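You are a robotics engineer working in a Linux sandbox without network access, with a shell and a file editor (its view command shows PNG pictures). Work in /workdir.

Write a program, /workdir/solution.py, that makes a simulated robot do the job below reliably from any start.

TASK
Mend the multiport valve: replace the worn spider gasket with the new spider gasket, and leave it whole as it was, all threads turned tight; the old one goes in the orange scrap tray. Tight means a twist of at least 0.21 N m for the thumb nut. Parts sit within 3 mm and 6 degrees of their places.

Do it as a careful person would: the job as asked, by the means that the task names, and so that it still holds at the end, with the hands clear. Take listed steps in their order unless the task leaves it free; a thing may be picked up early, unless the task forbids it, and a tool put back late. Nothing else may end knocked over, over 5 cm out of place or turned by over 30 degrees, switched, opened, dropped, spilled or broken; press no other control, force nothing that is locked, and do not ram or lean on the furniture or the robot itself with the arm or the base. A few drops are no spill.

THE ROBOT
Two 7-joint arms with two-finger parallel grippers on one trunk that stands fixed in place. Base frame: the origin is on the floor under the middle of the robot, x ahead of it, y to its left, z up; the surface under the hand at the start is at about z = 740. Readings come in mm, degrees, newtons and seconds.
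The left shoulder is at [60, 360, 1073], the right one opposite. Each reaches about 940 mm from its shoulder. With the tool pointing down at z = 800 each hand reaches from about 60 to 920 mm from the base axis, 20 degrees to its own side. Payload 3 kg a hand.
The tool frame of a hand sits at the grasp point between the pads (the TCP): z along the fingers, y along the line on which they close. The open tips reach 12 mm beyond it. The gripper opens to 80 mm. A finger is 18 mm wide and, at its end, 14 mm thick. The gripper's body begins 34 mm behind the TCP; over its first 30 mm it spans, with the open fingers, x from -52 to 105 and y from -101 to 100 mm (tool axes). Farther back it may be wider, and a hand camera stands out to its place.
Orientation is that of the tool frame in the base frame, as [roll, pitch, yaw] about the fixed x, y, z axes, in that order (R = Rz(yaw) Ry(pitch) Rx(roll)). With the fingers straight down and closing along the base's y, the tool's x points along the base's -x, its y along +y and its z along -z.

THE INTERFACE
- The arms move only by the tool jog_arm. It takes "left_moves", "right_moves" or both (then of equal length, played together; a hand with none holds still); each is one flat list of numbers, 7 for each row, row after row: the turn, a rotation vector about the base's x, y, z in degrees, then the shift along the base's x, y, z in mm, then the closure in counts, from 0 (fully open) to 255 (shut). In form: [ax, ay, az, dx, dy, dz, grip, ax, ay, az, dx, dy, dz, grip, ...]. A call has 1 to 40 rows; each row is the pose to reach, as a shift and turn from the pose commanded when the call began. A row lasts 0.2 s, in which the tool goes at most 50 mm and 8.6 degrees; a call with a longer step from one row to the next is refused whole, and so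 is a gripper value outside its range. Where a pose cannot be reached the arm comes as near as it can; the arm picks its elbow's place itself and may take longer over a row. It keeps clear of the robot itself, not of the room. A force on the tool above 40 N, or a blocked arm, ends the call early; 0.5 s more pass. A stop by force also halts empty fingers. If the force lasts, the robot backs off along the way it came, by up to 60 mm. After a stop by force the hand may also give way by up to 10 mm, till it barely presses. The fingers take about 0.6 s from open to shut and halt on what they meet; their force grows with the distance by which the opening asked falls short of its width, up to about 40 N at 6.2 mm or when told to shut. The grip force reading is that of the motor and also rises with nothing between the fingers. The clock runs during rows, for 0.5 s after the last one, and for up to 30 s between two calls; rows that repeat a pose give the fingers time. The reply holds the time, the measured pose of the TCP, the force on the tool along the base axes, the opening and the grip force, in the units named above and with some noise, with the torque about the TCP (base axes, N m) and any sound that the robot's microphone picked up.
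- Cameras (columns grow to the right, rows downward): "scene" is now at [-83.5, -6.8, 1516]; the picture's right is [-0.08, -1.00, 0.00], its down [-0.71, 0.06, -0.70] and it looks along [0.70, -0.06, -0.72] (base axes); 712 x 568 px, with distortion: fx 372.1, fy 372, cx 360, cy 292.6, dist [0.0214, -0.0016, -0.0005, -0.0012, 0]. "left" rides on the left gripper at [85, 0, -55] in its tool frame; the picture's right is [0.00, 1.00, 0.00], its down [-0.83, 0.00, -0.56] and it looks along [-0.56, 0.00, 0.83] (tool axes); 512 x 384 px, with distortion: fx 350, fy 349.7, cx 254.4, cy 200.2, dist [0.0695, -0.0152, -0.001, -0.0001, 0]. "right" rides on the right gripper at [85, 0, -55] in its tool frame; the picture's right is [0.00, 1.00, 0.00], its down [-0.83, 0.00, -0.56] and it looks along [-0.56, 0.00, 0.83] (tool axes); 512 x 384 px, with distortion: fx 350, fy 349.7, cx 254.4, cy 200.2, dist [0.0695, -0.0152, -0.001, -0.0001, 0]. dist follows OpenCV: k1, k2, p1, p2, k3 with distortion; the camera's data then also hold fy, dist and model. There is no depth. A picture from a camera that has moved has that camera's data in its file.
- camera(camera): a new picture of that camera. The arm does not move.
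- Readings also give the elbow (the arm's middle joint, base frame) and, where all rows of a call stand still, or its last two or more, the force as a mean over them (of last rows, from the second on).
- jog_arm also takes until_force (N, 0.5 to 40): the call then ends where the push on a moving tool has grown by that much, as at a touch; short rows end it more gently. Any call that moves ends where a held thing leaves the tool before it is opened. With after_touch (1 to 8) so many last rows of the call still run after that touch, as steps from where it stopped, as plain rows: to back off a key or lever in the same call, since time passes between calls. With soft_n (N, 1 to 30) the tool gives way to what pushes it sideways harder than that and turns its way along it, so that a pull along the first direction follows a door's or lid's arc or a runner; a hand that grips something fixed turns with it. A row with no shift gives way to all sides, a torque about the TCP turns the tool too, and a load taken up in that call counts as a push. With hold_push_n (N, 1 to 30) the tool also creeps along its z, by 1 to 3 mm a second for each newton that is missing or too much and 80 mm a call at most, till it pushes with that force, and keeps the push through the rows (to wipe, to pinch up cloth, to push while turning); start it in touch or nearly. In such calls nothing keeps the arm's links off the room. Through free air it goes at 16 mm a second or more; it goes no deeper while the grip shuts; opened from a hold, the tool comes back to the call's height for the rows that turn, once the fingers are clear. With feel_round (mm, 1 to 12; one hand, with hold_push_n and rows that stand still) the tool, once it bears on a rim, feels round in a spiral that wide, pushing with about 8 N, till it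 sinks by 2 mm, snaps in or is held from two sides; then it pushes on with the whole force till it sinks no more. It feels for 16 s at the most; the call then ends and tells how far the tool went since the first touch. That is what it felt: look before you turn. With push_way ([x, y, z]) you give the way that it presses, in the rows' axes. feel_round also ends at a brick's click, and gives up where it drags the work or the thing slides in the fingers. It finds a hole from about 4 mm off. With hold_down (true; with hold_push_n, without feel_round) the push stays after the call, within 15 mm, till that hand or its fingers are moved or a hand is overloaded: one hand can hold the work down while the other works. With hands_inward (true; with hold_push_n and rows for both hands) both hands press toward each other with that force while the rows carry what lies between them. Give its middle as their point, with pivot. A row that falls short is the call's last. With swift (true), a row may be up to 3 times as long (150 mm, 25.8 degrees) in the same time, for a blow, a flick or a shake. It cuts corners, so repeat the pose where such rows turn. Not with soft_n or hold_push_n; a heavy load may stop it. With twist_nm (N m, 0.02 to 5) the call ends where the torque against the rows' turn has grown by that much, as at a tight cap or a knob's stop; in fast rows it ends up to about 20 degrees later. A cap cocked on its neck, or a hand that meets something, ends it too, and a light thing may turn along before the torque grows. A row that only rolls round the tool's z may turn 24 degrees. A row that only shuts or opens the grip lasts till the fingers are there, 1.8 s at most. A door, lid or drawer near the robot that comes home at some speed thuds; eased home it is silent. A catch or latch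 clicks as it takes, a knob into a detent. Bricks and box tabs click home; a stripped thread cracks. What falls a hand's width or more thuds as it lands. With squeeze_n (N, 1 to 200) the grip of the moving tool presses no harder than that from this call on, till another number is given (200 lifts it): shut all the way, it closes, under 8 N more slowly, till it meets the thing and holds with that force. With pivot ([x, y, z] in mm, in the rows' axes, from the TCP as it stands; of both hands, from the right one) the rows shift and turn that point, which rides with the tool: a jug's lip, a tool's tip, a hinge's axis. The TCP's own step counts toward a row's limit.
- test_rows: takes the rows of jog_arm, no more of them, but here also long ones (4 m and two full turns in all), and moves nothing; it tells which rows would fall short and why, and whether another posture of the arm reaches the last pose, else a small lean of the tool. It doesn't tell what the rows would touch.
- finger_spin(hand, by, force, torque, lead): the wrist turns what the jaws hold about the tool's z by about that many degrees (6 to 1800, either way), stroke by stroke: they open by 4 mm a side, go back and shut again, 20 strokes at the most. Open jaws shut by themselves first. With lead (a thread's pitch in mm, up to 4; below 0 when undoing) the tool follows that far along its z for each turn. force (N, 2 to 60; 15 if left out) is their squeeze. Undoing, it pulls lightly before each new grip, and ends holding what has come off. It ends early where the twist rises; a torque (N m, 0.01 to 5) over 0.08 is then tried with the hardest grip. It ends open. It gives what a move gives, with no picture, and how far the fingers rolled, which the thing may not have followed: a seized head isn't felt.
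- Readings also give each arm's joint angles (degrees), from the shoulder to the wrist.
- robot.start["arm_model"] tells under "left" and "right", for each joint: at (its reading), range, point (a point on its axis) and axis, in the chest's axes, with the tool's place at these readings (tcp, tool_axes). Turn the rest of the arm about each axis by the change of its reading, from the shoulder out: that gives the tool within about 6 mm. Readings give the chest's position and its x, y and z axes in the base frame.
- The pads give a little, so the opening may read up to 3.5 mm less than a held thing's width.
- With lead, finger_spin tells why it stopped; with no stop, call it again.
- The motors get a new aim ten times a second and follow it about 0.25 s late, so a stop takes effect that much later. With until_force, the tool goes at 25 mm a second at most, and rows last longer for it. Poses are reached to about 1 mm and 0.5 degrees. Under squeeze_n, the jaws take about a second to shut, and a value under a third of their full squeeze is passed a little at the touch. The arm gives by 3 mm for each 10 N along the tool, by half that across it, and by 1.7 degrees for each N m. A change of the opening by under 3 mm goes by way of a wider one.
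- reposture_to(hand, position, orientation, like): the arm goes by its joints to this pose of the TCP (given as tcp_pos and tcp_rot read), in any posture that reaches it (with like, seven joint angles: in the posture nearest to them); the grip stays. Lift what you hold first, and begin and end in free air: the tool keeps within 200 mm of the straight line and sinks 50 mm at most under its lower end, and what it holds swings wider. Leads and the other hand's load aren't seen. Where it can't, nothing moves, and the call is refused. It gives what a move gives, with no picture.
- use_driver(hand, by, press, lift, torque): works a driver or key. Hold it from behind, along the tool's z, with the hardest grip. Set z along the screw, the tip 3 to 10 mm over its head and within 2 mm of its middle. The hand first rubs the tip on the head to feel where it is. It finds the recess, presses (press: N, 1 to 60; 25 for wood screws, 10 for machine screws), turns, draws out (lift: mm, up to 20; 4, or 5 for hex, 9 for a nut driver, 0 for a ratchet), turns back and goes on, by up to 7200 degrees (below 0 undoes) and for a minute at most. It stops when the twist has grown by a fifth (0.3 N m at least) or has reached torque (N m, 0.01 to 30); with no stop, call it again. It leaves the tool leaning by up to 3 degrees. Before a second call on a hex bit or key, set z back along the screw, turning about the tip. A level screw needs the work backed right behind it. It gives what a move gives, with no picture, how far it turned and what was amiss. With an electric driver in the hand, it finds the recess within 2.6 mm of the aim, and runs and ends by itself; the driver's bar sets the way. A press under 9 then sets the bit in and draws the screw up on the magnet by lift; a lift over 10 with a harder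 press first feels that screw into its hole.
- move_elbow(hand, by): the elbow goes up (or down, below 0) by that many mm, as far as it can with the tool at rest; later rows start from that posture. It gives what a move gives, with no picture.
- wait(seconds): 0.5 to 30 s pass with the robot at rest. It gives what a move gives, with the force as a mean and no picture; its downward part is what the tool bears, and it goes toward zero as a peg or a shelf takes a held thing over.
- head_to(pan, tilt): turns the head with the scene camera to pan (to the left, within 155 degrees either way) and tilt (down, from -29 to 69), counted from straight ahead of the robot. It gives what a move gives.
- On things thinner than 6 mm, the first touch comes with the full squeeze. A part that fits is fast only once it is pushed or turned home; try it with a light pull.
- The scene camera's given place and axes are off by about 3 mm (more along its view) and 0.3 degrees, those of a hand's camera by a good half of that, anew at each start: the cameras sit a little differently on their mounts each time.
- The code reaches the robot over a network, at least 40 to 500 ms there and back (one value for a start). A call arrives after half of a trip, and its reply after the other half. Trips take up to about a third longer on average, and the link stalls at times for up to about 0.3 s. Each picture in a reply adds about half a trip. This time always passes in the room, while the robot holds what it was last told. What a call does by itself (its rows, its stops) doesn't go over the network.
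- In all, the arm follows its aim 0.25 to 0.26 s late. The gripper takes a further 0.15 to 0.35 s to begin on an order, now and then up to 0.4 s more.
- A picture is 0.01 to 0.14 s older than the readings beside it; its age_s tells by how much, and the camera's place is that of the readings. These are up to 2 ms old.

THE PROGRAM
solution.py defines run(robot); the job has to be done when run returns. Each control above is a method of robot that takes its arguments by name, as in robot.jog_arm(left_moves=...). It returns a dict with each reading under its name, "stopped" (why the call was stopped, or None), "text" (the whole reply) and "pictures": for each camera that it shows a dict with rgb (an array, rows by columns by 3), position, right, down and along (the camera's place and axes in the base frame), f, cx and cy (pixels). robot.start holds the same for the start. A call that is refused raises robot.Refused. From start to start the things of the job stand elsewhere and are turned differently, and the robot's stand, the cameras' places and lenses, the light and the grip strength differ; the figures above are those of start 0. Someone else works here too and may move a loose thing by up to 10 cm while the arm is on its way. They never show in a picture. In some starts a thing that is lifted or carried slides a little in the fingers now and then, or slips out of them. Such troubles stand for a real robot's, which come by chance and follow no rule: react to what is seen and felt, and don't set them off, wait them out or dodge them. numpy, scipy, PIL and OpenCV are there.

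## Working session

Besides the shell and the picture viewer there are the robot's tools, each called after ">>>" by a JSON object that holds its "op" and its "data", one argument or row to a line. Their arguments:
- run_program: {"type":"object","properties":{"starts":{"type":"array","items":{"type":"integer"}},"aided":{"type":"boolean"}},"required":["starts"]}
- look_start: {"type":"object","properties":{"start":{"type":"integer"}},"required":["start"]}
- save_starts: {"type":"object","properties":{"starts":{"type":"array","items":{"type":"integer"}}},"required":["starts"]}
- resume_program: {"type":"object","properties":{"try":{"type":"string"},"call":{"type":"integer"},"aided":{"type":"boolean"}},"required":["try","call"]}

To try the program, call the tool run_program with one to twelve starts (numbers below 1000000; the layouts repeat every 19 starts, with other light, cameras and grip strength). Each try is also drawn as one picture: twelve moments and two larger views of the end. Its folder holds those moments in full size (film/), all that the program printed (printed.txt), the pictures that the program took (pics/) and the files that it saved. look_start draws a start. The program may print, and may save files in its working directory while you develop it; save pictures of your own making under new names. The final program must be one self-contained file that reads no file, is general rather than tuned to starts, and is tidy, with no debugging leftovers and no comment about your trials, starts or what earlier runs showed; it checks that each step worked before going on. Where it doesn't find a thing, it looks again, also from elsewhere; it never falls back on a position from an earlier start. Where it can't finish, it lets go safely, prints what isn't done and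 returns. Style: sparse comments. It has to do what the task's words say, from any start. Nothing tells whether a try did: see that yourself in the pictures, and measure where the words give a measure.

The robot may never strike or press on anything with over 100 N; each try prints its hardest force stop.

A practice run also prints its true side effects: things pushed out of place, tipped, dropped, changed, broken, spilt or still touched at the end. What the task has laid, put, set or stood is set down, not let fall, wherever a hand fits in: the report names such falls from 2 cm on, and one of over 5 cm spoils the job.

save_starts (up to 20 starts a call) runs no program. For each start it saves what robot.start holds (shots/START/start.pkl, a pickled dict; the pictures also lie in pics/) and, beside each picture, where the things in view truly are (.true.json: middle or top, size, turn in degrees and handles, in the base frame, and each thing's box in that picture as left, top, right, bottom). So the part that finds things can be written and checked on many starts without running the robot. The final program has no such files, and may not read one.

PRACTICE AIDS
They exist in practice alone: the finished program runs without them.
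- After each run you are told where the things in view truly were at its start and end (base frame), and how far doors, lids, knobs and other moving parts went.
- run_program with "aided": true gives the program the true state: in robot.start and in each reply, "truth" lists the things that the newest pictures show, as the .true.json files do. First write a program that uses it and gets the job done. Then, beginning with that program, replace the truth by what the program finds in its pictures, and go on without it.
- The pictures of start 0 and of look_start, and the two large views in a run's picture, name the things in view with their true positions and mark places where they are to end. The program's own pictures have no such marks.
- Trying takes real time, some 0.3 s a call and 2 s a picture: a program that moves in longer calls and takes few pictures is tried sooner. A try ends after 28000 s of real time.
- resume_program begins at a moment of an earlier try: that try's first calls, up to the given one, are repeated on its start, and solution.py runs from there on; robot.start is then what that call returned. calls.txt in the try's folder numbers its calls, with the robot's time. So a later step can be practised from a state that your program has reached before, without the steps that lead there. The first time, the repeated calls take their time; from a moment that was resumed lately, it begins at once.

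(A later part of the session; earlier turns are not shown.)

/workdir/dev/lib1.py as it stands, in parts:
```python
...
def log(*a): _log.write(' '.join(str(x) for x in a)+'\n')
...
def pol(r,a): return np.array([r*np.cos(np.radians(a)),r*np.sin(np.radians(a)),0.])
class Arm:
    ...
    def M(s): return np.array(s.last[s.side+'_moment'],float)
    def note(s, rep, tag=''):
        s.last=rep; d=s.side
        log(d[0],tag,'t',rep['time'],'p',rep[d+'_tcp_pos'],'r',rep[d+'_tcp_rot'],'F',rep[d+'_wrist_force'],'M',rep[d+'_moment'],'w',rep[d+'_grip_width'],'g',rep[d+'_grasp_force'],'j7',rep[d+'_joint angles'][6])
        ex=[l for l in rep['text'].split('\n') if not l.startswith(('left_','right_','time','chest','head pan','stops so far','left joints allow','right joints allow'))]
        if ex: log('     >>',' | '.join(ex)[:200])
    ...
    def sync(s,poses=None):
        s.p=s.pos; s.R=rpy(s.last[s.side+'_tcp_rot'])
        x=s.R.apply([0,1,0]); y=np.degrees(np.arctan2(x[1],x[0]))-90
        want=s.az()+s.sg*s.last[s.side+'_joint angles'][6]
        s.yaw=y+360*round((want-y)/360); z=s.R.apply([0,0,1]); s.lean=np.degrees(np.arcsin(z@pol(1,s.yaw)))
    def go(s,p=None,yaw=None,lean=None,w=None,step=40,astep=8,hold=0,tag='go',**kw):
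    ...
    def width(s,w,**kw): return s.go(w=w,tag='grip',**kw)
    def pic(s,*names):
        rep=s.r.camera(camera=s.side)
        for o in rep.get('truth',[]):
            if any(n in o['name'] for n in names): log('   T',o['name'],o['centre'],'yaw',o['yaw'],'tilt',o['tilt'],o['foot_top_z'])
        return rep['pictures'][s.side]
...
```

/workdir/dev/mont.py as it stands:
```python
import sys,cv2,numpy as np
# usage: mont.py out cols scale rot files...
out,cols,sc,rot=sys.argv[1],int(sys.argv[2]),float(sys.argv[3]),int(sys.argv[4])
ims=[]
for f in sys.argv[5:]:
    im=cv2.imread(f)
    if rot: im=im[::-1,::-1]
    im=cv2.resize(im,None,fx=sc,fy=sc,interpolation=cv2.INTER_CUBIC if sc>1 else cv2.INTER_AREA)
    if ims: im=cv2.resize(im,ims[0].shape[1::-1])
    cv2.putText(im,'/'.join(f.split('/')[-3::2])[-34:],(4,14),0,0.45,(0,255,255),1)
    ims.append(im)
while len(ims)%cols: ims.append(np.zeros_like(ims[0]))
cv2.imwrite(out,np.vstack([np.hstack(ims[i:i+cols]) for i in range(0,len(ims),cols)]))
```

```bash
cd /workdir; d=$(ls -d runs/* | tail -1); cat $d/log.txt | cut -c1-190 | grep -v "^. g.*g 0.[012] " | grep -v "757.0\]" | sed 's/r \[[^]]*, \([^]]*\)\]/\1/; s/j7.*//' | head -70; tail -1 $d/calls.txt;  grep ^yaw $d/log.txt | tr '\n' ';'; python3 dev/mont.py dev/m.png 3 1.25 1 runs/010_start0/pics/{221,223,234,240,243,249,268,279,294}_right.png
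```

```text
r go t 549.5 p [627.9, -185.1, 873.8] -120.1 F [-0.5, 0.2, -0.2] M [-0.01, 0.01, 0.0] w 28.5 g 39.3 
r go t 552.3 p [626.7, -184.5, 873.7] 90.1 F [-0.8, 0.4, 0.1] M [0.0, 0.02, 0.03] w 28.5 g 40.2 
   T thumb nut [627.0, -185.0, 867.0] yaw -47.0 tilt 1 [850.0, 885.0]
r go t 553.9 p [626.7, -184.7, 875.6] 90.2 F [0.0, -0.8, -0.3] M [0.02, -0.01, 0.01] w 28.5 g 40.2 
r go t 554.7 p [626.6, -185.8, 873.3] 90.2 F [0.0, -0.6, -1.1] M [0.03, 0.0, -0.02] w 28.5 g 40.5 
r grip t 560.6 p [627.3, -185.3, 873.5] 24.8 F [0.2, -1.3, 0.5] M [0.0, -0.02, 0.0] w 28.4 g 40.0 
r go t 564.3 p [627.3, -185.3, 872.4] 94.9 F [-1.5, 0.2, 0.4] M [0.04, 0.18, -0.04] w 28.4 g 39.9 
   T thumb nut [627.0, -185.0, 859.0] yaw 23.0 tilt 0 [842.0, 877.0]
r grip t 570.2 p [627.0, -185.6, 872.2] 24.9 F [0.0, 0.5, -0.6] M [0.0, -0.02, 0.02] w 28.9 g 39.8 
r go t 573.9 p [627.0, -185.9, 870.9] 94.9 F [2.2, -0.4, 0.2] M [0.0, -0.02, -0.04] w 28.9 g 39.9 
   T thumb nut [627.0, -185.0, 858.0] yaw 93.0 tilt 0 [841.0, 875.0]
r grip t 579.7 p [626.9, -185.5, 870.8] 25.2 F [1.8, -2.2, -0.1] M [-0.04, -0.05, -0.01] w 28.5 g 39.9 
r go t 583.3 p [627.2, -186.0, 870.0] 94.9 F [-1.1, -2.6, -0.3] M [0.0, 0.04, -0.01] w 28.5 g 40.2 
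   T thumb nut [627.0, -185.0, 857.0] yaw 162.0 tilt 0 [840.0, 874.0]
r grip t 589.4 p [627.2, -185.4, 870.0] 25.3 F [0.0, -2.1, 1.4] M [0.01, 0.02, -0.02] w 28.4 g 40.3 
r go t 593.1 p [627.1, -185.7, 869.2] 94.7 F [2.1, 1.0, 0.3] M [0.03, 0.07, -0.04] w 28.4 g 40.5 
   T thumb nut [627.0, -185.0, 856.0] yaw -129.0 tilt 0 [839.0, 873.0]
r grip t 599.3 p [626.9, -185.6, 869.2] 25.1 F [-0.1, 0.3, 0.2] M [-0.02, -0.02, -0.02] w 28.7 g 40.2 
r go t 602.9 p [627.2, -185.5, 868.4] 94.9 F [3.0, -1.3, -0.3] M [-0.03, 0.02, -0.05] w 28.7 g 40.3 
   T thumb nut [627.0, -185.0, 855.0] yaw -59.0 tilt 0 [838.0, 872.0]
r grip t 608.6 p [627.1, -185.5, 868.9] 24.9 F [-0.3, -0.8, 1.1] M [-0.05, 0.0, 0.01] w 28.8 g 39.6 
r go t 612.2 p [627.3, -185.6, 868.1] 95.0 F [-0.5, 0.6, 3.6] M [0.0, 0.0, -0.05] w 28.8 g 40.0 
   T thumb nut [627.0, -185.0, 854.0] yaw 10.0 tilt 0 [837.0, 871.0]
r grip t 618.0 p [626.9, -185.6, 867.4] 25.3 F [0.1, -0.8, -0.1] M [0.0, -0.02, -0.03] w 28.4 g 40.2 
r go t 621.6 p [627.3, -185.4, 866.3] 94.8 F [-0.4, 0.0, 0.2] M [-0.01, 0.02, 0.05] w 28.4 g 40.3 
   T thumb nut [627.0, -185.0, 853.0] yaw 79.0 tilt 0 [836.0, 870.0]
yaw -85.0
r grip t 626.7 p [627.2, -184.4, 866.4] -79.8 F [-0.6, 1.5, 0.1] M [0.01, -0.02, 0.03] w 28.4 g 39.7 
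r go t 628.1 p [627.2, -184.4, 866.4] -81.7 F [1.1, 3.0, -0.1] M [0.09, -0.18, 0.01] w 28.2 g 40.0 
yaw 98.0 Mz 0.01
r go t 629.5 p [627.2, -184.4, 866.3] -83.7 F [0.8, 2.2, -0.4] M [0.0, 0.01, 0.0] w 28.2 g 39.9 
yaw 96.0 Mz 0.0
r go t 630.9 p [627.2, -184.4, 866.3] -85.7 F [1.2, 3.0, 0.3] M [0.01, 0.06, -0.01] w 28.2 g 40.0 
yaw 94.0 Mz -0.01
r go t 632.3 p [627.3, -184.4, 866.3] -87.9 F [1.2, 2.3, 0.3] M [0.02, 0.0, -0.03] w 28.2 g 39.9 
yaw 92.0 Mz -0.03
r go t 633.7 p [627.3, -184.4, 866.3] -89.9 F [1.0, 2.6, 1.1] M [-0.01, -0.01, -0.01] w 28.2 g 39.7 
yaw 90.0 Mz -0.01
r go t 635.2 p [627.3, -184.4, 866.3] -91.9 F [4.7, 3.8, -0.4] M [0.0, 0.02, 0.04] w 28.2 g 39.8 
yaw 88.0 Mz 0.04
r go t 636.6 p [627.3, -184.4, 866.3] -93.6 F [3.7, 3.6, 0.7] M [-0.03, 0.08, 0.04] w 28.2 g 40.5 
yaw 86.0 Mz 0.04
r go t 638.0 p [627.4, -184.4, 866.3] -95.6 F [2.4, 1.3, 1.5] M [0.02, 0.07, 0.02] w 28.2 g 40.3 
yaw 84.0 Mz 0.02
r go t 639.4 p [627.4, -184.4, 866.3] -97.9 F [-0.1, -0.2, 0.2] M [-0.04, 0.03, -0.02] w 28.2 g 40.0 
yaw 82.0 Mz -0.02
r go t 640.8 p [627.5, -184.4, 866.3] -99.7 F [0.2, -0.5, 0.1] M [0.03, -0.02, -0.03] w 28.2 g 40.7 
yaw 80.0 Mz -0.03
r go t 642.3 p [627.5, -184.4, 866.3] -101.8 F [0.2, -0.4, 0.4] M [-0.02, -0.01, 0.0] w 28.2 g 40.5 
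yaw 78.0 Mz 0.0
r go t 643.7 p [627.5, -184.4, 866.3] -103.9 F [-0.6, 0.8, -0.1] M [0.0, -0.02, -0.04] w 28.2 g 40.3 
yaw 76.0 Mz -0.04
r go t 645.1 p [627.5, -184.4, 866.3] -105.7 F [0.5, -0.2, 0.7] M [-0.02, 0.03, -0.01] w 28.2 g 40.1 
yaw 74.0 Mz -0.01
r go t 646.5 p [627.6, -184.4, 866.3] -107.9 F [0.8, -0.1, 0.0] M [0.01, -0.04, 0.0] w 28.2 g 39.8 
yaw 72.0 Mz 0.0
r go t 648.0 p [627.3, -184.5, 866.2] -109.9 F [-0.2, 0.6, -1.1] M [-0.01, 0.0, 0.01] w 28.2 g 39.4 
yaw 70.0 Mz 0.01
r go t 649.4 p [627.3, -184.5, 866.2] -112.1 F [3.0, 0.2, -1.3] M [-0.01, 0.01, 0.0] w 28.2 g 39.6 
yaw 68.0 Mz 0.0
r go t 650.8 p [627.3, -184.5, 866.1] -113.6 F [3.3, 1.2, -0.3] M [-0.02, 0.07, -0.03] w 28.2 g 40.1 
yaw 66.0 Mz -0.03
r go t 652.2 p [627.4, -184.5, 866.1] -115.6 F [3.2, 0.5, 0.4] M [0.0, 0.04, -0.02] w 28.2 g 40.4 
yaw 64.0 Mz -0.02
r go t 653.6 p [627.4, -184.5, 866.1] -117.7 F [4.2, 0.0, 0.1] M [-0.06, 0.04, -0.01] w 28.2 g 40.3 
yaw 62.0 Mz -0.01
r go t 655.0 p [627.4, -184.5, 866.1] -119.9 F [3.5, 0.2, 0.4] M [0.0, 0.05, -0.01] w 28.2 g 39.7 
yaw 60.0 Mz -0.01
r go t 656.5 p [627.4, -184.5, 866.1] -122.0 F [4.3, -0.3, -0.2] M [0.02, 0.04, 0.0] w 28.2 g 40.0 
yaw 58.0 Mz 0.0
349 689.3 s camera
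yaw -85.0;yaw 98.0 Mz 0.01;yaw 96.0 Mz 0.0;yaw 94.0 Mz -0.01;yaw 92.0 Mz -0.03;yaw 90.0 Mz -0.01;yaw 88.0 Mz 0.04;yaw 86.0 Mz 0.04;yaw 84.0 Mz 0.02;yaw 82.0 Mz -0.02;yaw 80.0 Mz -0.03;yaw 78.0 Mz 0.0;yaw 76.0 Mz -0.04;yaw 74.0 Mz -0.01;yaw 72.0 Mz 0.0;yaw 70.0 Mz 0.01;yaw 68.0 Mz 0.0;yaw 66.0 Mz -0.03;yaw 64.0 Mz -0.02;yaw 62.0 Mz -0.01;yaw 60.0 Mz -0.01;yaw 58.0 Mz 0.0;yaw 56.0 Mz 0.03;yaw 54.0 Mz 0.0;yaw 52.0 Mz 0.02;yaw 50.0 Mz 0.0;yaw 48.0 Mz -0.02;yaw 46.0 Mz -0.05;yaw 44.0 Mz -0.01;yaw 42.0 Mz 0.03;yaw 40.0 Mz -0.01;yaw 119.5 Mz 0.01;yaw 119.0 Mz -0.02;yaw 118.5 Mz 0.01;yaw 118.0 Mz 0.02;yaw 117.5 Mz 0.02;yaw 117.0 Mz 0.02;yaw 116.5 Mz 0.03;yaw 116.0 Mz 0.0;yaw 115.5 Mz 0.03;yaw 115.0 Mz 0.04;
```

View /workdir/dev/m.png

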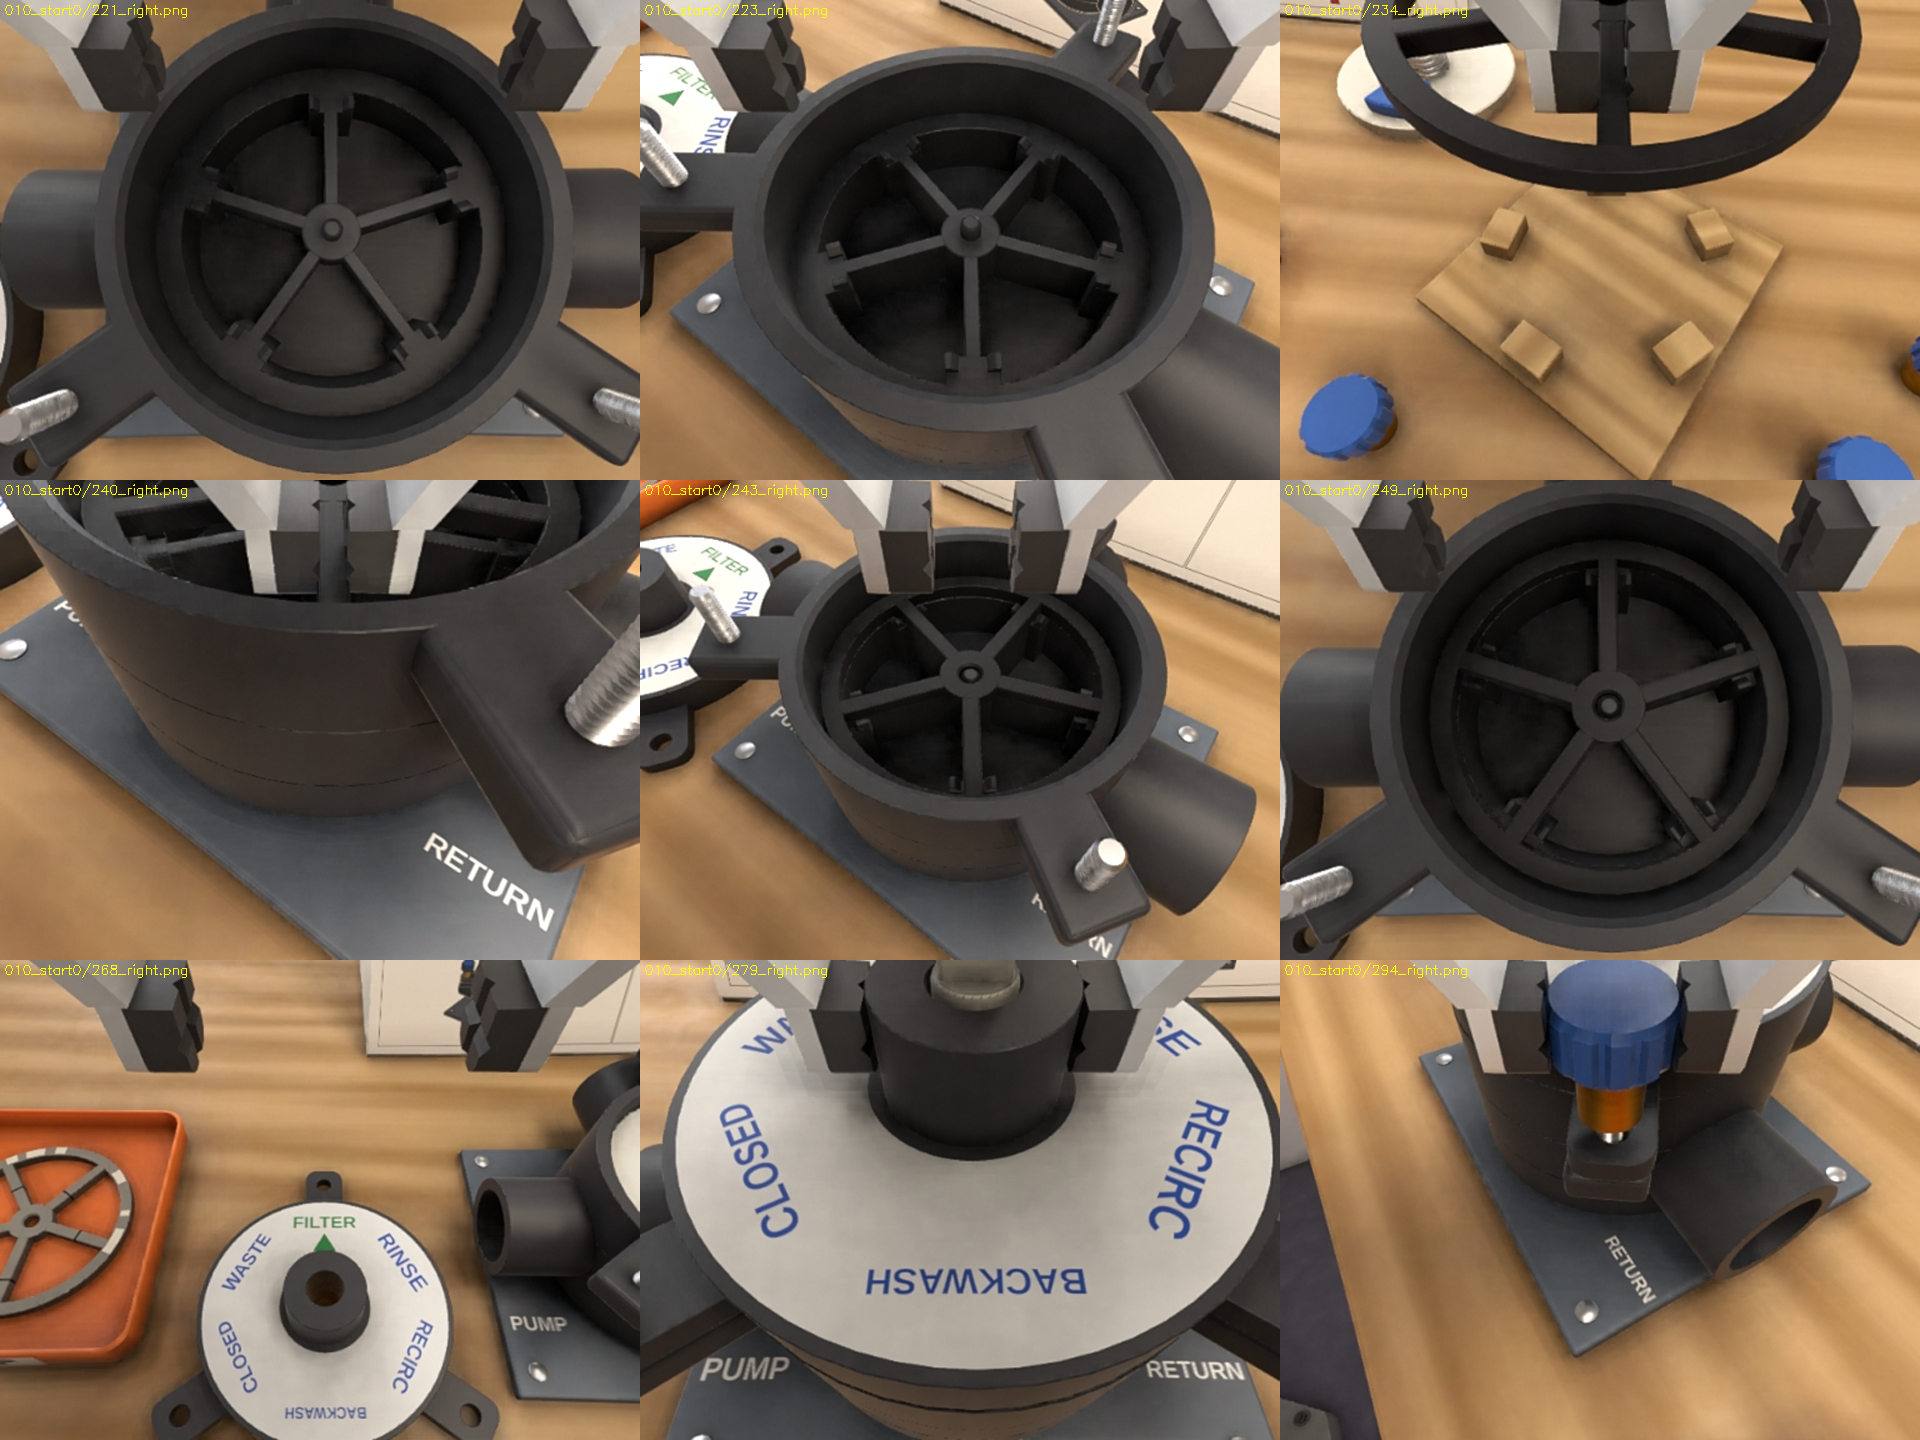

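```bash
cd /workdir; cat > dev/e7.py <<'EOF'
def run(robot):
    a=Arm(robot,'right'); V=np.array([680.,-110,0]); Z=lambda z: np.array([0,0,z*1.])
    N=V+pol(92,-125)
    a.go(N+Z(867),200,0,astep=23); a.width(0)
    r=a.go(N+Z(866.5),-60,0,astep=12,twist_nm=.1); log('yaw',a.yaw); a.pic('nut')
    for k in range(40):
        a.go(yaw=a.yaw-3,hold=3); log('yaw',round(a.yaw,1),'Mz',a.M[2])
        if abs(a.M[2])>.4: break
    a.pic('nut')
    a.width(41); a.pic('nut')
    a.go(yaw=120,astep=23); a.width(0)
    for k in range(12):
        a.go(yaw=a.yaw-.5,hold=3); log('yaw',round(a.yaw,1),'Mz',a.M[2])
        if abs(a.M[2])>.45: break
    a.width(41); a.pic('nut')
    a.go(yaw=120,astep=23); a.width(0)
    a.go(yaw=100,astep=1,twist_nm=.3); log('yaw',round(a.yaw,1),'Mz',a.M[2]); a.go(hold=4)
    a.width(41); a.pic('nut')
    a.spin=robot.finger_spin(hand='right',by=90,lead=1.25,force=40,torque=.3); a.note(a.spin); a.pic('nut')
EOF
cat dev/lib1.py dev/e7.py > solution.py; ls runs/011_start0/pics/*right.png | head -3;  python3 dev/mont.py dev/m.png 3 1.0 1 runs/010_start0/pics/294_right.png $(ls runs/011_start0/pics/*right.png | head -2)
```

```text
runs/011_start0/pics/297_right.png
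runs/011_start0/pics/300_right.png
runs/011_start0/pics/307_right.png
```

View /workdir/dev/m.png

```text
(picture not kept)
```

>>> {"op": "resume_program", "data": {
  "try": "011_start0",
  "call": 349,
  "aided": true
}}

```text
start 0: the program ran to its end; ended at 759 s after 45 calls; force stops 0; side effects: none; picture: runs/012_start0/film.png
truly, at the start (base frame, mm): new spider gasket middle [660.0, -496.0, 763.0], turned -120.0 degrees; valve cover middle [696.0, -110.0, 851.0], turned -90.0 degrees; valve handle middle [644.0, -110.0, 887.0], turned -90.0 degrees; thumb nut middle [772.0, -110.0, 853.0], turned -90.0 degrees; thumb nut middle [627.0, -35.0, 853.0], turned -90.0 degrees; thumb nut middle [627.0, -185.0, 853.0], turned -90.0 degrees; scrap top [700.0, 290.0, 744.0], turned -90.0 degrees; orange scrap tray middle [700.0, 290.0, 752.0], turned -90.0 degrees; gasket board middle [660.0, -496.0, 750.0], turned -120.0 degrees
truly, at the end (base frame, mm): valve rotor middle [680.0, -110.0, 849.0], turned -90.0 degrees; valve cover middle [697.0, -110.0, 851.0], turned -90.0 degrees; valve handle middle [608.0, -295.0, 752.0], turned -100.0 degrees; thumb nut middle [570.0, -600.0, 757.0], turned -85.0 degrees; thumb nut middle [620.0, -648.0, 757.0], turned -105.0 degrees; thumb nut middle [627.0, -185.0, 853.0], turned -79.0 degrees; worn spider gasket middle [701.0, 290.0, 747.0], turned -54.0 degrees; scrap top [700.0, 290.0, 744.0], turned -90.0 degrees; gasket board middle [660.0, -495.0, 750.0], turned -120.0 degrees; leaflet middle [971.0, -152.0, 873.0], turned -90.0 degrees
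```

```bash
cd /workdir; d=$(ls -d runs/* | tail -1); cat $d/log.txt | cut -c1-220 | grep -v "^. g[or]" | grep -v "757.0\]" | sed 's/r \[[^]]*, \([^]]*\)\]/\1/; s/j7.*//' | tr '\n' ';'; tail -1 $d/calls.txt
```

```text
     >> stopped in row 8 (right hand): the torque grew by the amount asked; the commanded pose is now the measured one;yaw 125.00034906549595;   T thumb nut [627.0, -185.0, 853.0] yaw -56.0 tilt 0 [836.0, 870.0];yaw 122.0 Mz 0.02;yaw 119.0 Mz 0.11;yaw 116.0 Mz 0.19;yaw 113.0 Mz 0.24;yaw 110.0 Mz 0.22;yaw 107.0 Mz 0.33;yaw 104.0 Mz 0.18;yaw 101.0 Mz 0.22;yaw 98.0 Mz 0.04;yaw 95.0 Mz 0.04;yaw 92.0 Mz 0.08;yaw 89.0 Mz 0.4;yaw 86.0 Mz 0.32;yaw 83.0 Mz 0.64;   T thumb nut [627.0, -185.0, 853.0] yaw -78.0 tilt 0 [836.0, 870.0];   T thumb nut [627.0, -185.0, 853.0] yaw -78.0 tilt 0 [836.0, 870.0];yaw 119.5 Mz -0.07;yaw 119.0 Mz -0.02;yaw 118.5 Mz -0.08;yaw 118.0 Mz 0.06;yaw 117.5 Mz 0.07;yaw 117.0 Mz 0.2;yaw 116.5 Mz 0.11;yaw 116.0 Mz 0.25;yaw 115.5 Mz 0.18;yaw 115.0 Mz 0.21;yaw 114.5 Mz 0.23;yaw 114.0 Mz 0.23;   T thumb nut [627.0, -185.0, 853.0] yaw -79.0 tilt 0 [836.0, 870.0];     >> stopped in row 4 (right hand): the torque grew by the amount asked; the commanded pose is now the measured one;yaw 118.0 Mz -0.05;   T thumb nut [627.0, -185.0, 853.0] yaw -79.0 tilt 0 [836.0, 870.0];r  t 758.3 p [627.7, -185.3, 866.7] -63.5 F [0.1, -0.5, 0.5] M [0.01, 0.01, 0.0] w 43.9 g 0.1 ;     >> fingers rolled: 1.0 | strokes: 2 | stopped: the twist at the wrist rose to the torque asked for;   T thumb nut [627.0, -185.0, 853.0] yaw -79.0 tilt 0 [836.0, 870.0];394 758.4 s camera
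```

```bash
cd /workdir; d=runs/012_start0; cat $d/log.txt | grep "^r" | sed 's/r \[[^]]*, \([^]]*\)\]/\1/; s/j7.*//; s/^r //' | cut -c1-130; grep -h "^r go" runs/011_start0/log.txt | head -1;  tail -12 runs/010_start0/calls.txt | tr '\n' ';'; echo; sed -n 248,260p runs/011_start0/calls.txt | tr '\n' ';'
```

```text
go t 691.7 p [627.5, -186.5, 866.8] 20.0 F [-0.3, 0.1, 0.3] M [-0.01, 0.03, -0.01] w 40.7 g 0.1 
grip t 692.9 p [627.2, -185.5, 867.0] 19.7 F [-0.1, 1.5, 0.4] M [-0.02, 0.0, 0.04] w 29.0 g 40.2 
go t 695.1 p [627.2, -185.4, 866.8] -55.0 F [0.8, 3.0, -0.5] M [0.02, -0.02, -0.15] w 29.0 g 39.7 
go t 696.7 p [627.2, -185.4, 866.8] -57.3 F [-2.7, -0.4, 2.6] M [0.07, 0.01, 0.02] w 29.0 g 40.5 
go t 698.1 p [627.2, -185.4, 866.8] -60.3 F [-0.6, -1.2, 4.1] M [-0.02, 0.13, 0.11] w 29.0 g 39.9 
go t 699.5 p [627.2, -185.4, 866.8] -63.3 F [2.8, 1.8, 0.4] M [-0.24, 0.06, 0.19] w 29.0 g 39.7 
go t 701.0 p [627.2, -185.4, 866.8] -66.0 F [1.9, 2.0, -1.1] M [-0.02, -0.24, 0.24] w 29.0 g 40.4 
go t 702.4 p [627.2, -185.4, 866.8] -69.1 F [-1.8, -2.4, 3.2] M [0.04, 0.29, 0.22] w 29.0 g 40.0 
go t 703.8 p [627.2, -185.5, 866.8] -72.0 F [-2.1, -1.5, 3.5] M [0.17, -0.35, 0.33] w 29.0 g 39.8 
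go t 705.2 p [627.2, -185.6, 866.7] -75.1 F [0.8, -0.2, 1.8] M [-0.11, 0.37, 0.18] w 29.0 g 39.9 
go t 706.6 p [627.3, -185.8, 866.7] -78.1 F [-3.8, -2.9, 2.9] M [0.07, 0.1, 0.22] w 28.9 g 39.8 
go t 708.0 p [627.3, -185.9, 866.8] -81.1 F [0.0, -2.1, 1.7] M [-0.12, 0.32, 0.04] w 28.6 g 39.9 
go t 709.5 p [627.3, -185.7, 866.8] -84.5 F [-0.3, 0.4, -0.2] M [0.08, -0.35, 0.04] w 28.4 g 40.1 
go t 710.9 p [627.2, -185.6, 866.8] -87.2 F [2.2, 1.1, -0.1] M [-0.09, 0.35, 0.08] w 28.2 g 39.8 
go t 712.3 p [627.2, -185.7, 866.7] -89.9 F [0.7, 0.4, 0.1] M [-0.1, -0.17, 0.4] w 28.2 g 39.9 
go t 713.7 p [627.2, -185.6, 866.7] -92.9 F [1.5, 0.6, 0.2] M [-0.2, -0.15, 0.32] w 28.4 g 39.9 
go t 715.1 p [627.2, -185.6, 866.7] -95.8 F [-5.0, 0.2, 2.2] M [0.0, -0.19, 0.64] w 28.4 g 39.8 
grip t 717.2 p [627.2, -185.6, 866.7] -95.9 F [0.5, 0.0, -1.2] M [0.0, 0.02, 0.02] w 41.4 g 0.0 
go t 718.5 p [627.1, -185.7, 867.2] -59.2 F [0.2, 0.8, 0.7] M [-0.01, 0.02, -0.02] w 41.4 g 0.1 
grip t 719.7 p [627.3, -185.6, 867.2] -59.5 F [1.5, 0.9, 0.5] M [-0.33, 0.31, -0.14] w 28.4 g 40.1 
go t 721.1 p [627.2, -185.5, 867.1] -60.1 F [-3.0, -1.8, 1.5] M [-0.08, 0.1, -0.07] w 28.3 g 40.1 
go t 722.5 p [627.2, -185.5, 867.1] -60.6 F [-1.6, 1.3, 0.7] M [-0.08, 0.0, -0.02] w 28.3 g 39.8 
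go t 723.9 p [627.3, -185.5, 867.1] -60.9 F [-1.0, -0.2, -0.7] M [0.3, -0.36, -0.08] w 28.3 g 40.1 
go t 725.4 p [627.3, -185.5, 867.0] -61.3 F [-2.9, -1.8, 2.6] M [0.21, -0.14, 0.06] w 28.3 g 40.1 
go t 726.8 p [627.2, -185.5, 867.0] -61.7 F [-2.1, -0.3, -0.3] M [0.24, -0.28, 0.07] w 28.1 g 40.1 
go t 728.2 p [627.3, -185.5, 866.9] -62.2 F [-1.2, -1.3, 0.8] M [0.15, -0.33, 0.2] w 28.1 g 40.2 
go t 729.6 p [627.3, -185.5, 866.9] -62.6 F [-0.7, -2.0, 2.1] M [-0.21, 0.11, 0.11] w 28.1 g 40.4 
go t 731.0 p [627.2, -185.5, 866.9] -63.3 F [-4.2, -2.3, 4.2] M [0.09, -0.1, 0.25] w 28.1 g 40.0 
go t 732.4 p [627.2, -185.5, 866.8] -63.6 F [-5.3, -2.0, 6.8] M [0.17, -0.26, 0.18] w 28.1 g 40.1 
go t 733.8 p [627.2, -185.5, 866.7] -64.2 F [0.3, 0.6, 0.3] M [-0.19, 0.34, 0.21] w 28.1 g 40.1 
go t 735.3 p [627.3, -185.5, 866.7] -64.5 F [-8.1, -1.9, 6.2] M [0.12, -0.26, 0.23] w 28.1 g 39.8 
go t 736.8 p [627.3, -185.5, 866.6] -65.1 F [-8.1, -1.0, 4.8] M [0.09, -0.24, 0.23] w 28.1 g 40.0 
grip t 739.2 p [627.3, -185.5, 866.7] -65.1 F [-0.2, 0.0, -0.6] M [-0.01, 0.0, -0.02] w 41.1 g 0.0 
go t 740.2 p [627.2, -185.4, 866.8] -59.4 F [-0.9, -0.3, 0.1] M [-0.01, -0.01, -0.01] w 41.1 g 0.0 
grip t 741.4 p [627.2, -185.4, 866.7] -59.6 F [2.0, 1.2, -0.7] M [-0.07, 0.08, 0.11] w 28.3 g 40.3 
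go t 743.2 p [627.2, -185.4, 866.7] -62.0 F [-0.4, 0.7, 0.9] M [0.28, -0.35, -0.05] w 28.2 g 40.9 
go t 744.9 p [627.2, -185.4, 866.7] -62.0 F [1.1, 1.2, 0.9] M [0.26, -0.25, -0.02] w 28.2 g 40.0 
grip t 746.1 p [627.2, -185.4, 866.7] -61.8 F [0.6, -0.2, 0.0] M [0.01, -0.02, 0.01] w 41.4 g 0.0 
 t 758.3 p [627.7, -185.3, 866.7] -63.5 F [0.1, -0.5, 0.5] M [0.01, 0.01, 0.0] w 43.9 g 0.1 
r go t 549.5 p [627.9, -185.1, 873.8] r [-179.9, -0.3, -120.1] F [-0.5, 0.2, -0.2] M [-0.01, 0.01, 0.0] w 28.5 g 39.3 j7 -32.8
248 532.2 s camera;249 535.3 s jog_arm;250 537.4 s jog_arm;251 540.1 s jog_arm;252 541.8 s jog_arm;253 542.0 s camera;254 543.4 s jog_arm;255 545.6 s jog_arm;256 546.9 s jog_arm;257 547.0 s camera;258 550.4 s jog_arm;259 550.5 s camera;
248 531.8 s camera;249 534.0 s jog_arm;250 535.4 s jog_arm;251 538.1 s jog_arm;252 539.6 s jog_arm;253 539.7 s camera;254 541.2 s jog_arm;255 543.5 s jog_arm;256 544.8 s jog_arm;257 544.9 s camera;258 548.3 s jog_arm;259 548.4 s camera;260 549.5 s jog_arm;
```

```bash
cd /workdir; cat > dev/e8.py <<'EOF'
def run(robot):
    a=Arm(robot,'right'); Z=lambda z: np.array([0,0,z*1.])
    t=[o for o in robot.start['truth'] if o['name']=='valve cover'][0]['centre']
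    V=np.array([round((t[0]-16)/10)*10,round(t[1]/10)*10,0.])
    N=V+pol(92,-125)
    def ny():
        r=robot.camera(camera='right')
        return [o['yaw'] for o in r['truth'] if o['name']=='thumb nut' and np.hypot(*(o['centre']-N)[:2])<5]
    def mz(n=4):
        return [robot.wait(seconds=.5)['right_moment'][2] for i in range(n)]
    a.go(N+Z(950),60,0,w=41); a.go(N+Z(871),step=20)
    a.width(0); log('## grip',a.last['right_grasp_force'],ny())
    a.go(yaw=120,astep=10); a.width(41); a.go(yaw=120); log('## loosened',ny())
    for tq in (.1,.21,.3,.4,.55):
        r=robot.finger_spin(hand='right',by=120,lead=1.25,force=40,torque=tq); a.note(r); a.sync(); a.grip=125
        log('## spin',tq,ny(),r['text'].split('\n')[-3:])
    for sp in (2,8,20):
        a.go(N+Z(871),100,0,w=41,astep=20); a.width(0); a.go(yaw=60,astep=sp); m=[a.M[2]]+mz(); a.width(41); log('## forced',sp,ny(),m)
    for sp,tw in ((3,.15),(3,.3),(10,.3),(20,.15)):
        a.go(N+Z(871),60,0,w=41,astep=20); a.width(0); a.go(yaw=160,astep=20); a.width(41); y0=ny(); a.width(0)
        r=a.go(yaw=20,astep=max(sp,3.5),twist_nm=tw); m=[a.M[2]]+mz(); a.width(41); log('## twist',sp,tw,y0,'turned',round(160-a.yaw),ny(),m)
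EOF
cat dev/lib1.py dev/e8.py > solution.py
```

```text
(no output)
```

>>> {"op": "run_program", "data": {
  "starts": [0,1,3,10],
  "aided": true
}}

```text
start 0: the program ran to its end; ended at 172 s after 97 calls; force stops 0; side effects: none; picture: runs/013_start0/film.png
truly, at the start (base frame, mm): new spider gasket middle [660.0, -496.0, 763.0], turned -120.0 degrees; valve cover middle [696.0, -110.0, 851.0], turned -90.0 degrees; valve handle middle [644.0, -110.0, 887.0], turned -90.0 degrees; thumb nut middle [772.0, -110.0, 853.0], turned -90.0 degrees; thumb nut middle [627.0, -35.0, 853.0], turned -90.0 degrees; thumb nut middle [627.0, -185.0, 853.0], turned -90.0 degrees; scrap top [700.0, 290.0, 744.0], turned -90.0 degrees; orange scrap tray middle [700.0, 290.0, 752.0], turned -90.0 degrees; gasket board middle [660.0, -496.0, 750.0], turned -120.0 degrees
truly, at the end (base frame, mm): new spider gasket middle [660.0, -496.0, 763.0], turned -120.0 degrees; valve cover middle [696.0, -110.0, 851.0], turned -90.0 degrees; valve handle middle [644.0, -110.0, 887.0], turned -90.0 degrees; thumb nut middle [772.0, -110.0, 853.0], turned -90.0 degrees; thumb nut middle [627.0, -35.0, 853.0], turned -90.0 degrees; thumb nut middle [627.0, -185.0, 853.0], turned -101.0 degrees; scrap top [700.0, 290.0, 744.0], turned -90.0 degrees; leaflet middle [966.0, -153.0, 873.0], turned -92.0 degrees; gasket board middle [660.0, -496.0, 750.0], turned -120.0 degrees; orange scrap tray middle [700.0, 290.0, 752.0], turned -90.0 degrees

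start 1: the program ran to its end; ended at 179 s after 97 calls; force stops 0; side effects: none; picture: runs/013_start1/film.png
truly, at the start (base frame, mm): new spider gasket middle [686.0, -444.0, 763.0], turned -90.0 degrees; valve cover middle [696.0, -60.0, 851.0], turned -90.0 degrees; valve handle middle [644.0, -60.0, 887.0], turned -90.0 degrees; thumb nut middle [772.0, -60.0, 853.0], turned -90.0 degrees; thumb nut middle [627.0, 15.0, 853.0], turned -90.0 degrees; thumb nut middle [627.0, -136.0, 853.0], turned -90.0 degrees; scrap top [700.0, 340.0, 744.0], turned -90.0 degrees; gasket board middle [686.0, -444.0, 750.0], turned -90.0 degrees; orange scrap tray middle [700.0, 340.0, 752.0], turned -90.0 degrees
truly, at the end (base frame, mm): new spider gasket middle [686.0, -444.0, 763.0], turned -90.0 degrees; valve cover middle [696.0, -60.0, 851.0], turned -90.0 degrees; valve handle middle [644.0, -60.0, 887.0], turned -90.0 degrees; thumb nut middle [772.0, -60.0, 853.0], turned -90.0 degrees; thumb nut middle [627.0, 15.0, 853.0], turned -90.0 degrees; thumb nut middle [627.0, -136.0, 853.0], turned -103.0 degrees; scrap top [700.0, 340.0, 744.0], turned -90.0 degrees; gasket board middle [686.0, -444.0, 750.0], turned -90.0 degrees; leaflet middle [985.0, -120.0, 873.0], turned -76.0 degrees; orange scrap tray middle [700.0, 340.0, 752.0], turned -90.0 degrees

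start 3: the program ran to its end; ended at 190 s after 97 calls; force stops 0; side effects: none; picture: runs/013_start3/film.png
truly, at the start (base frame, mm): new spider gasket middle [662.0, -486.0, 763.0], turned -82.0 degrees; valve cover middle [696.0, -110.0, 851.0], turned -90.0 degrees; valve handle middle [644.0, -110.0, 887.0], turned -90.0 degrees; thumb nut middle [772.0, -110.0, 853.0], turned -90.0 degrees; thumb nut middle [627.0, -35.0, 853.0], turned -90.0 degrees; thumb nut middle [627.0, -185.0, 853.0], turned -90.0 degrees; scrap top [700.0, 290.0, 744.0], turned -90.0 degrees; orange scrap tray middle [700.0, 290.0, 752.0], turned -90.0 degrees; gasket board middle [661.0, -486.0, 750.0], turned -82.0 degrees
truly, at the end (base frame, mm): new spider gasket middle [662.0, -486.0, 763.0], turned -82.0 degrees; valve cover middle [696.0, -110.0, 851.0], turned -90.0 degrees; valve handle middle [644.0, -110.0, 887.0], turned -90.0 degrees; thumb nut middle [772.0, -110.0, 853.0], turned -90.0 degrees; thumb nut middle [627.0, -35.0, 853.0], turned -90.0 degrees; thumb nut middle [627.0, -185.0, 853.0], turned -102.0 degrees; scrap top [700.0, 290.0, 744.0], turned -90.0 degrees; gasket board middle [661.0, -486.0, 750.0], turned -82.0 degrees; leaflet middle [997.0, -176.0, 873.0], turned -85.0 degrees; orange scrap tray middle [700.0, 290.0, 752.0], turned -90.0 degrees

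start 10: the program ran to its end; ended at 185 s after 97 calls; force stops 0; side effects: none; picture: runs/013_start10/film.png
truly, at the start (base frame, mm): new spider gasket middle [744.0, -554.0, 763.0], turned -77.0 degrees; valve cover middle [696.0, -110.0, 851.0], turned -90.0 degrees; valve handle middle [644.0, -110.0, 887.0], turned -90.0 degrees; thumb nut middle [772.0, -110.0, 853.0], turned -90.0 degrees; thumb nut middle [627.0, -35.0, 853.0], turned -90.0 degrees; thumb nut middle [627.0, -185.0, 853.0], turned -90.0 degrees; scrap top [700.0, 290.0, 744.0], turned -90.0 degrees; gasket board middle [743.0, -555.0, 750.0], turned -77.0 degrees
truly, at the end (base frame, mm): new spider gasket middle [744.0, -554.0, 763.0], turned -77.0 degrees; valve cover middle [696.0, -110.0, 851.0], turned -90.0 degrees; valve handle middle [644.0, -110.0, 887.0], turned -90.0 degrees; thumb nut middle [772.0, -110.0, 853.0], turned -90.0 degrees; thumb nut middle [627.0, -35.0, 853.0], turned -90.0 degrees; thumb nut middle [627.0, -185.0, 853.0], turned -104.0 degrees; scrap top [700.0, 290.0, 744.0], turned -90.0 degrees; leaflet middle [1005.0, -128.0, 873.0], turned -85.0 degrees; gasket board middle [743.0, -555.0, 750.0], turned -77.0 degrees
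```

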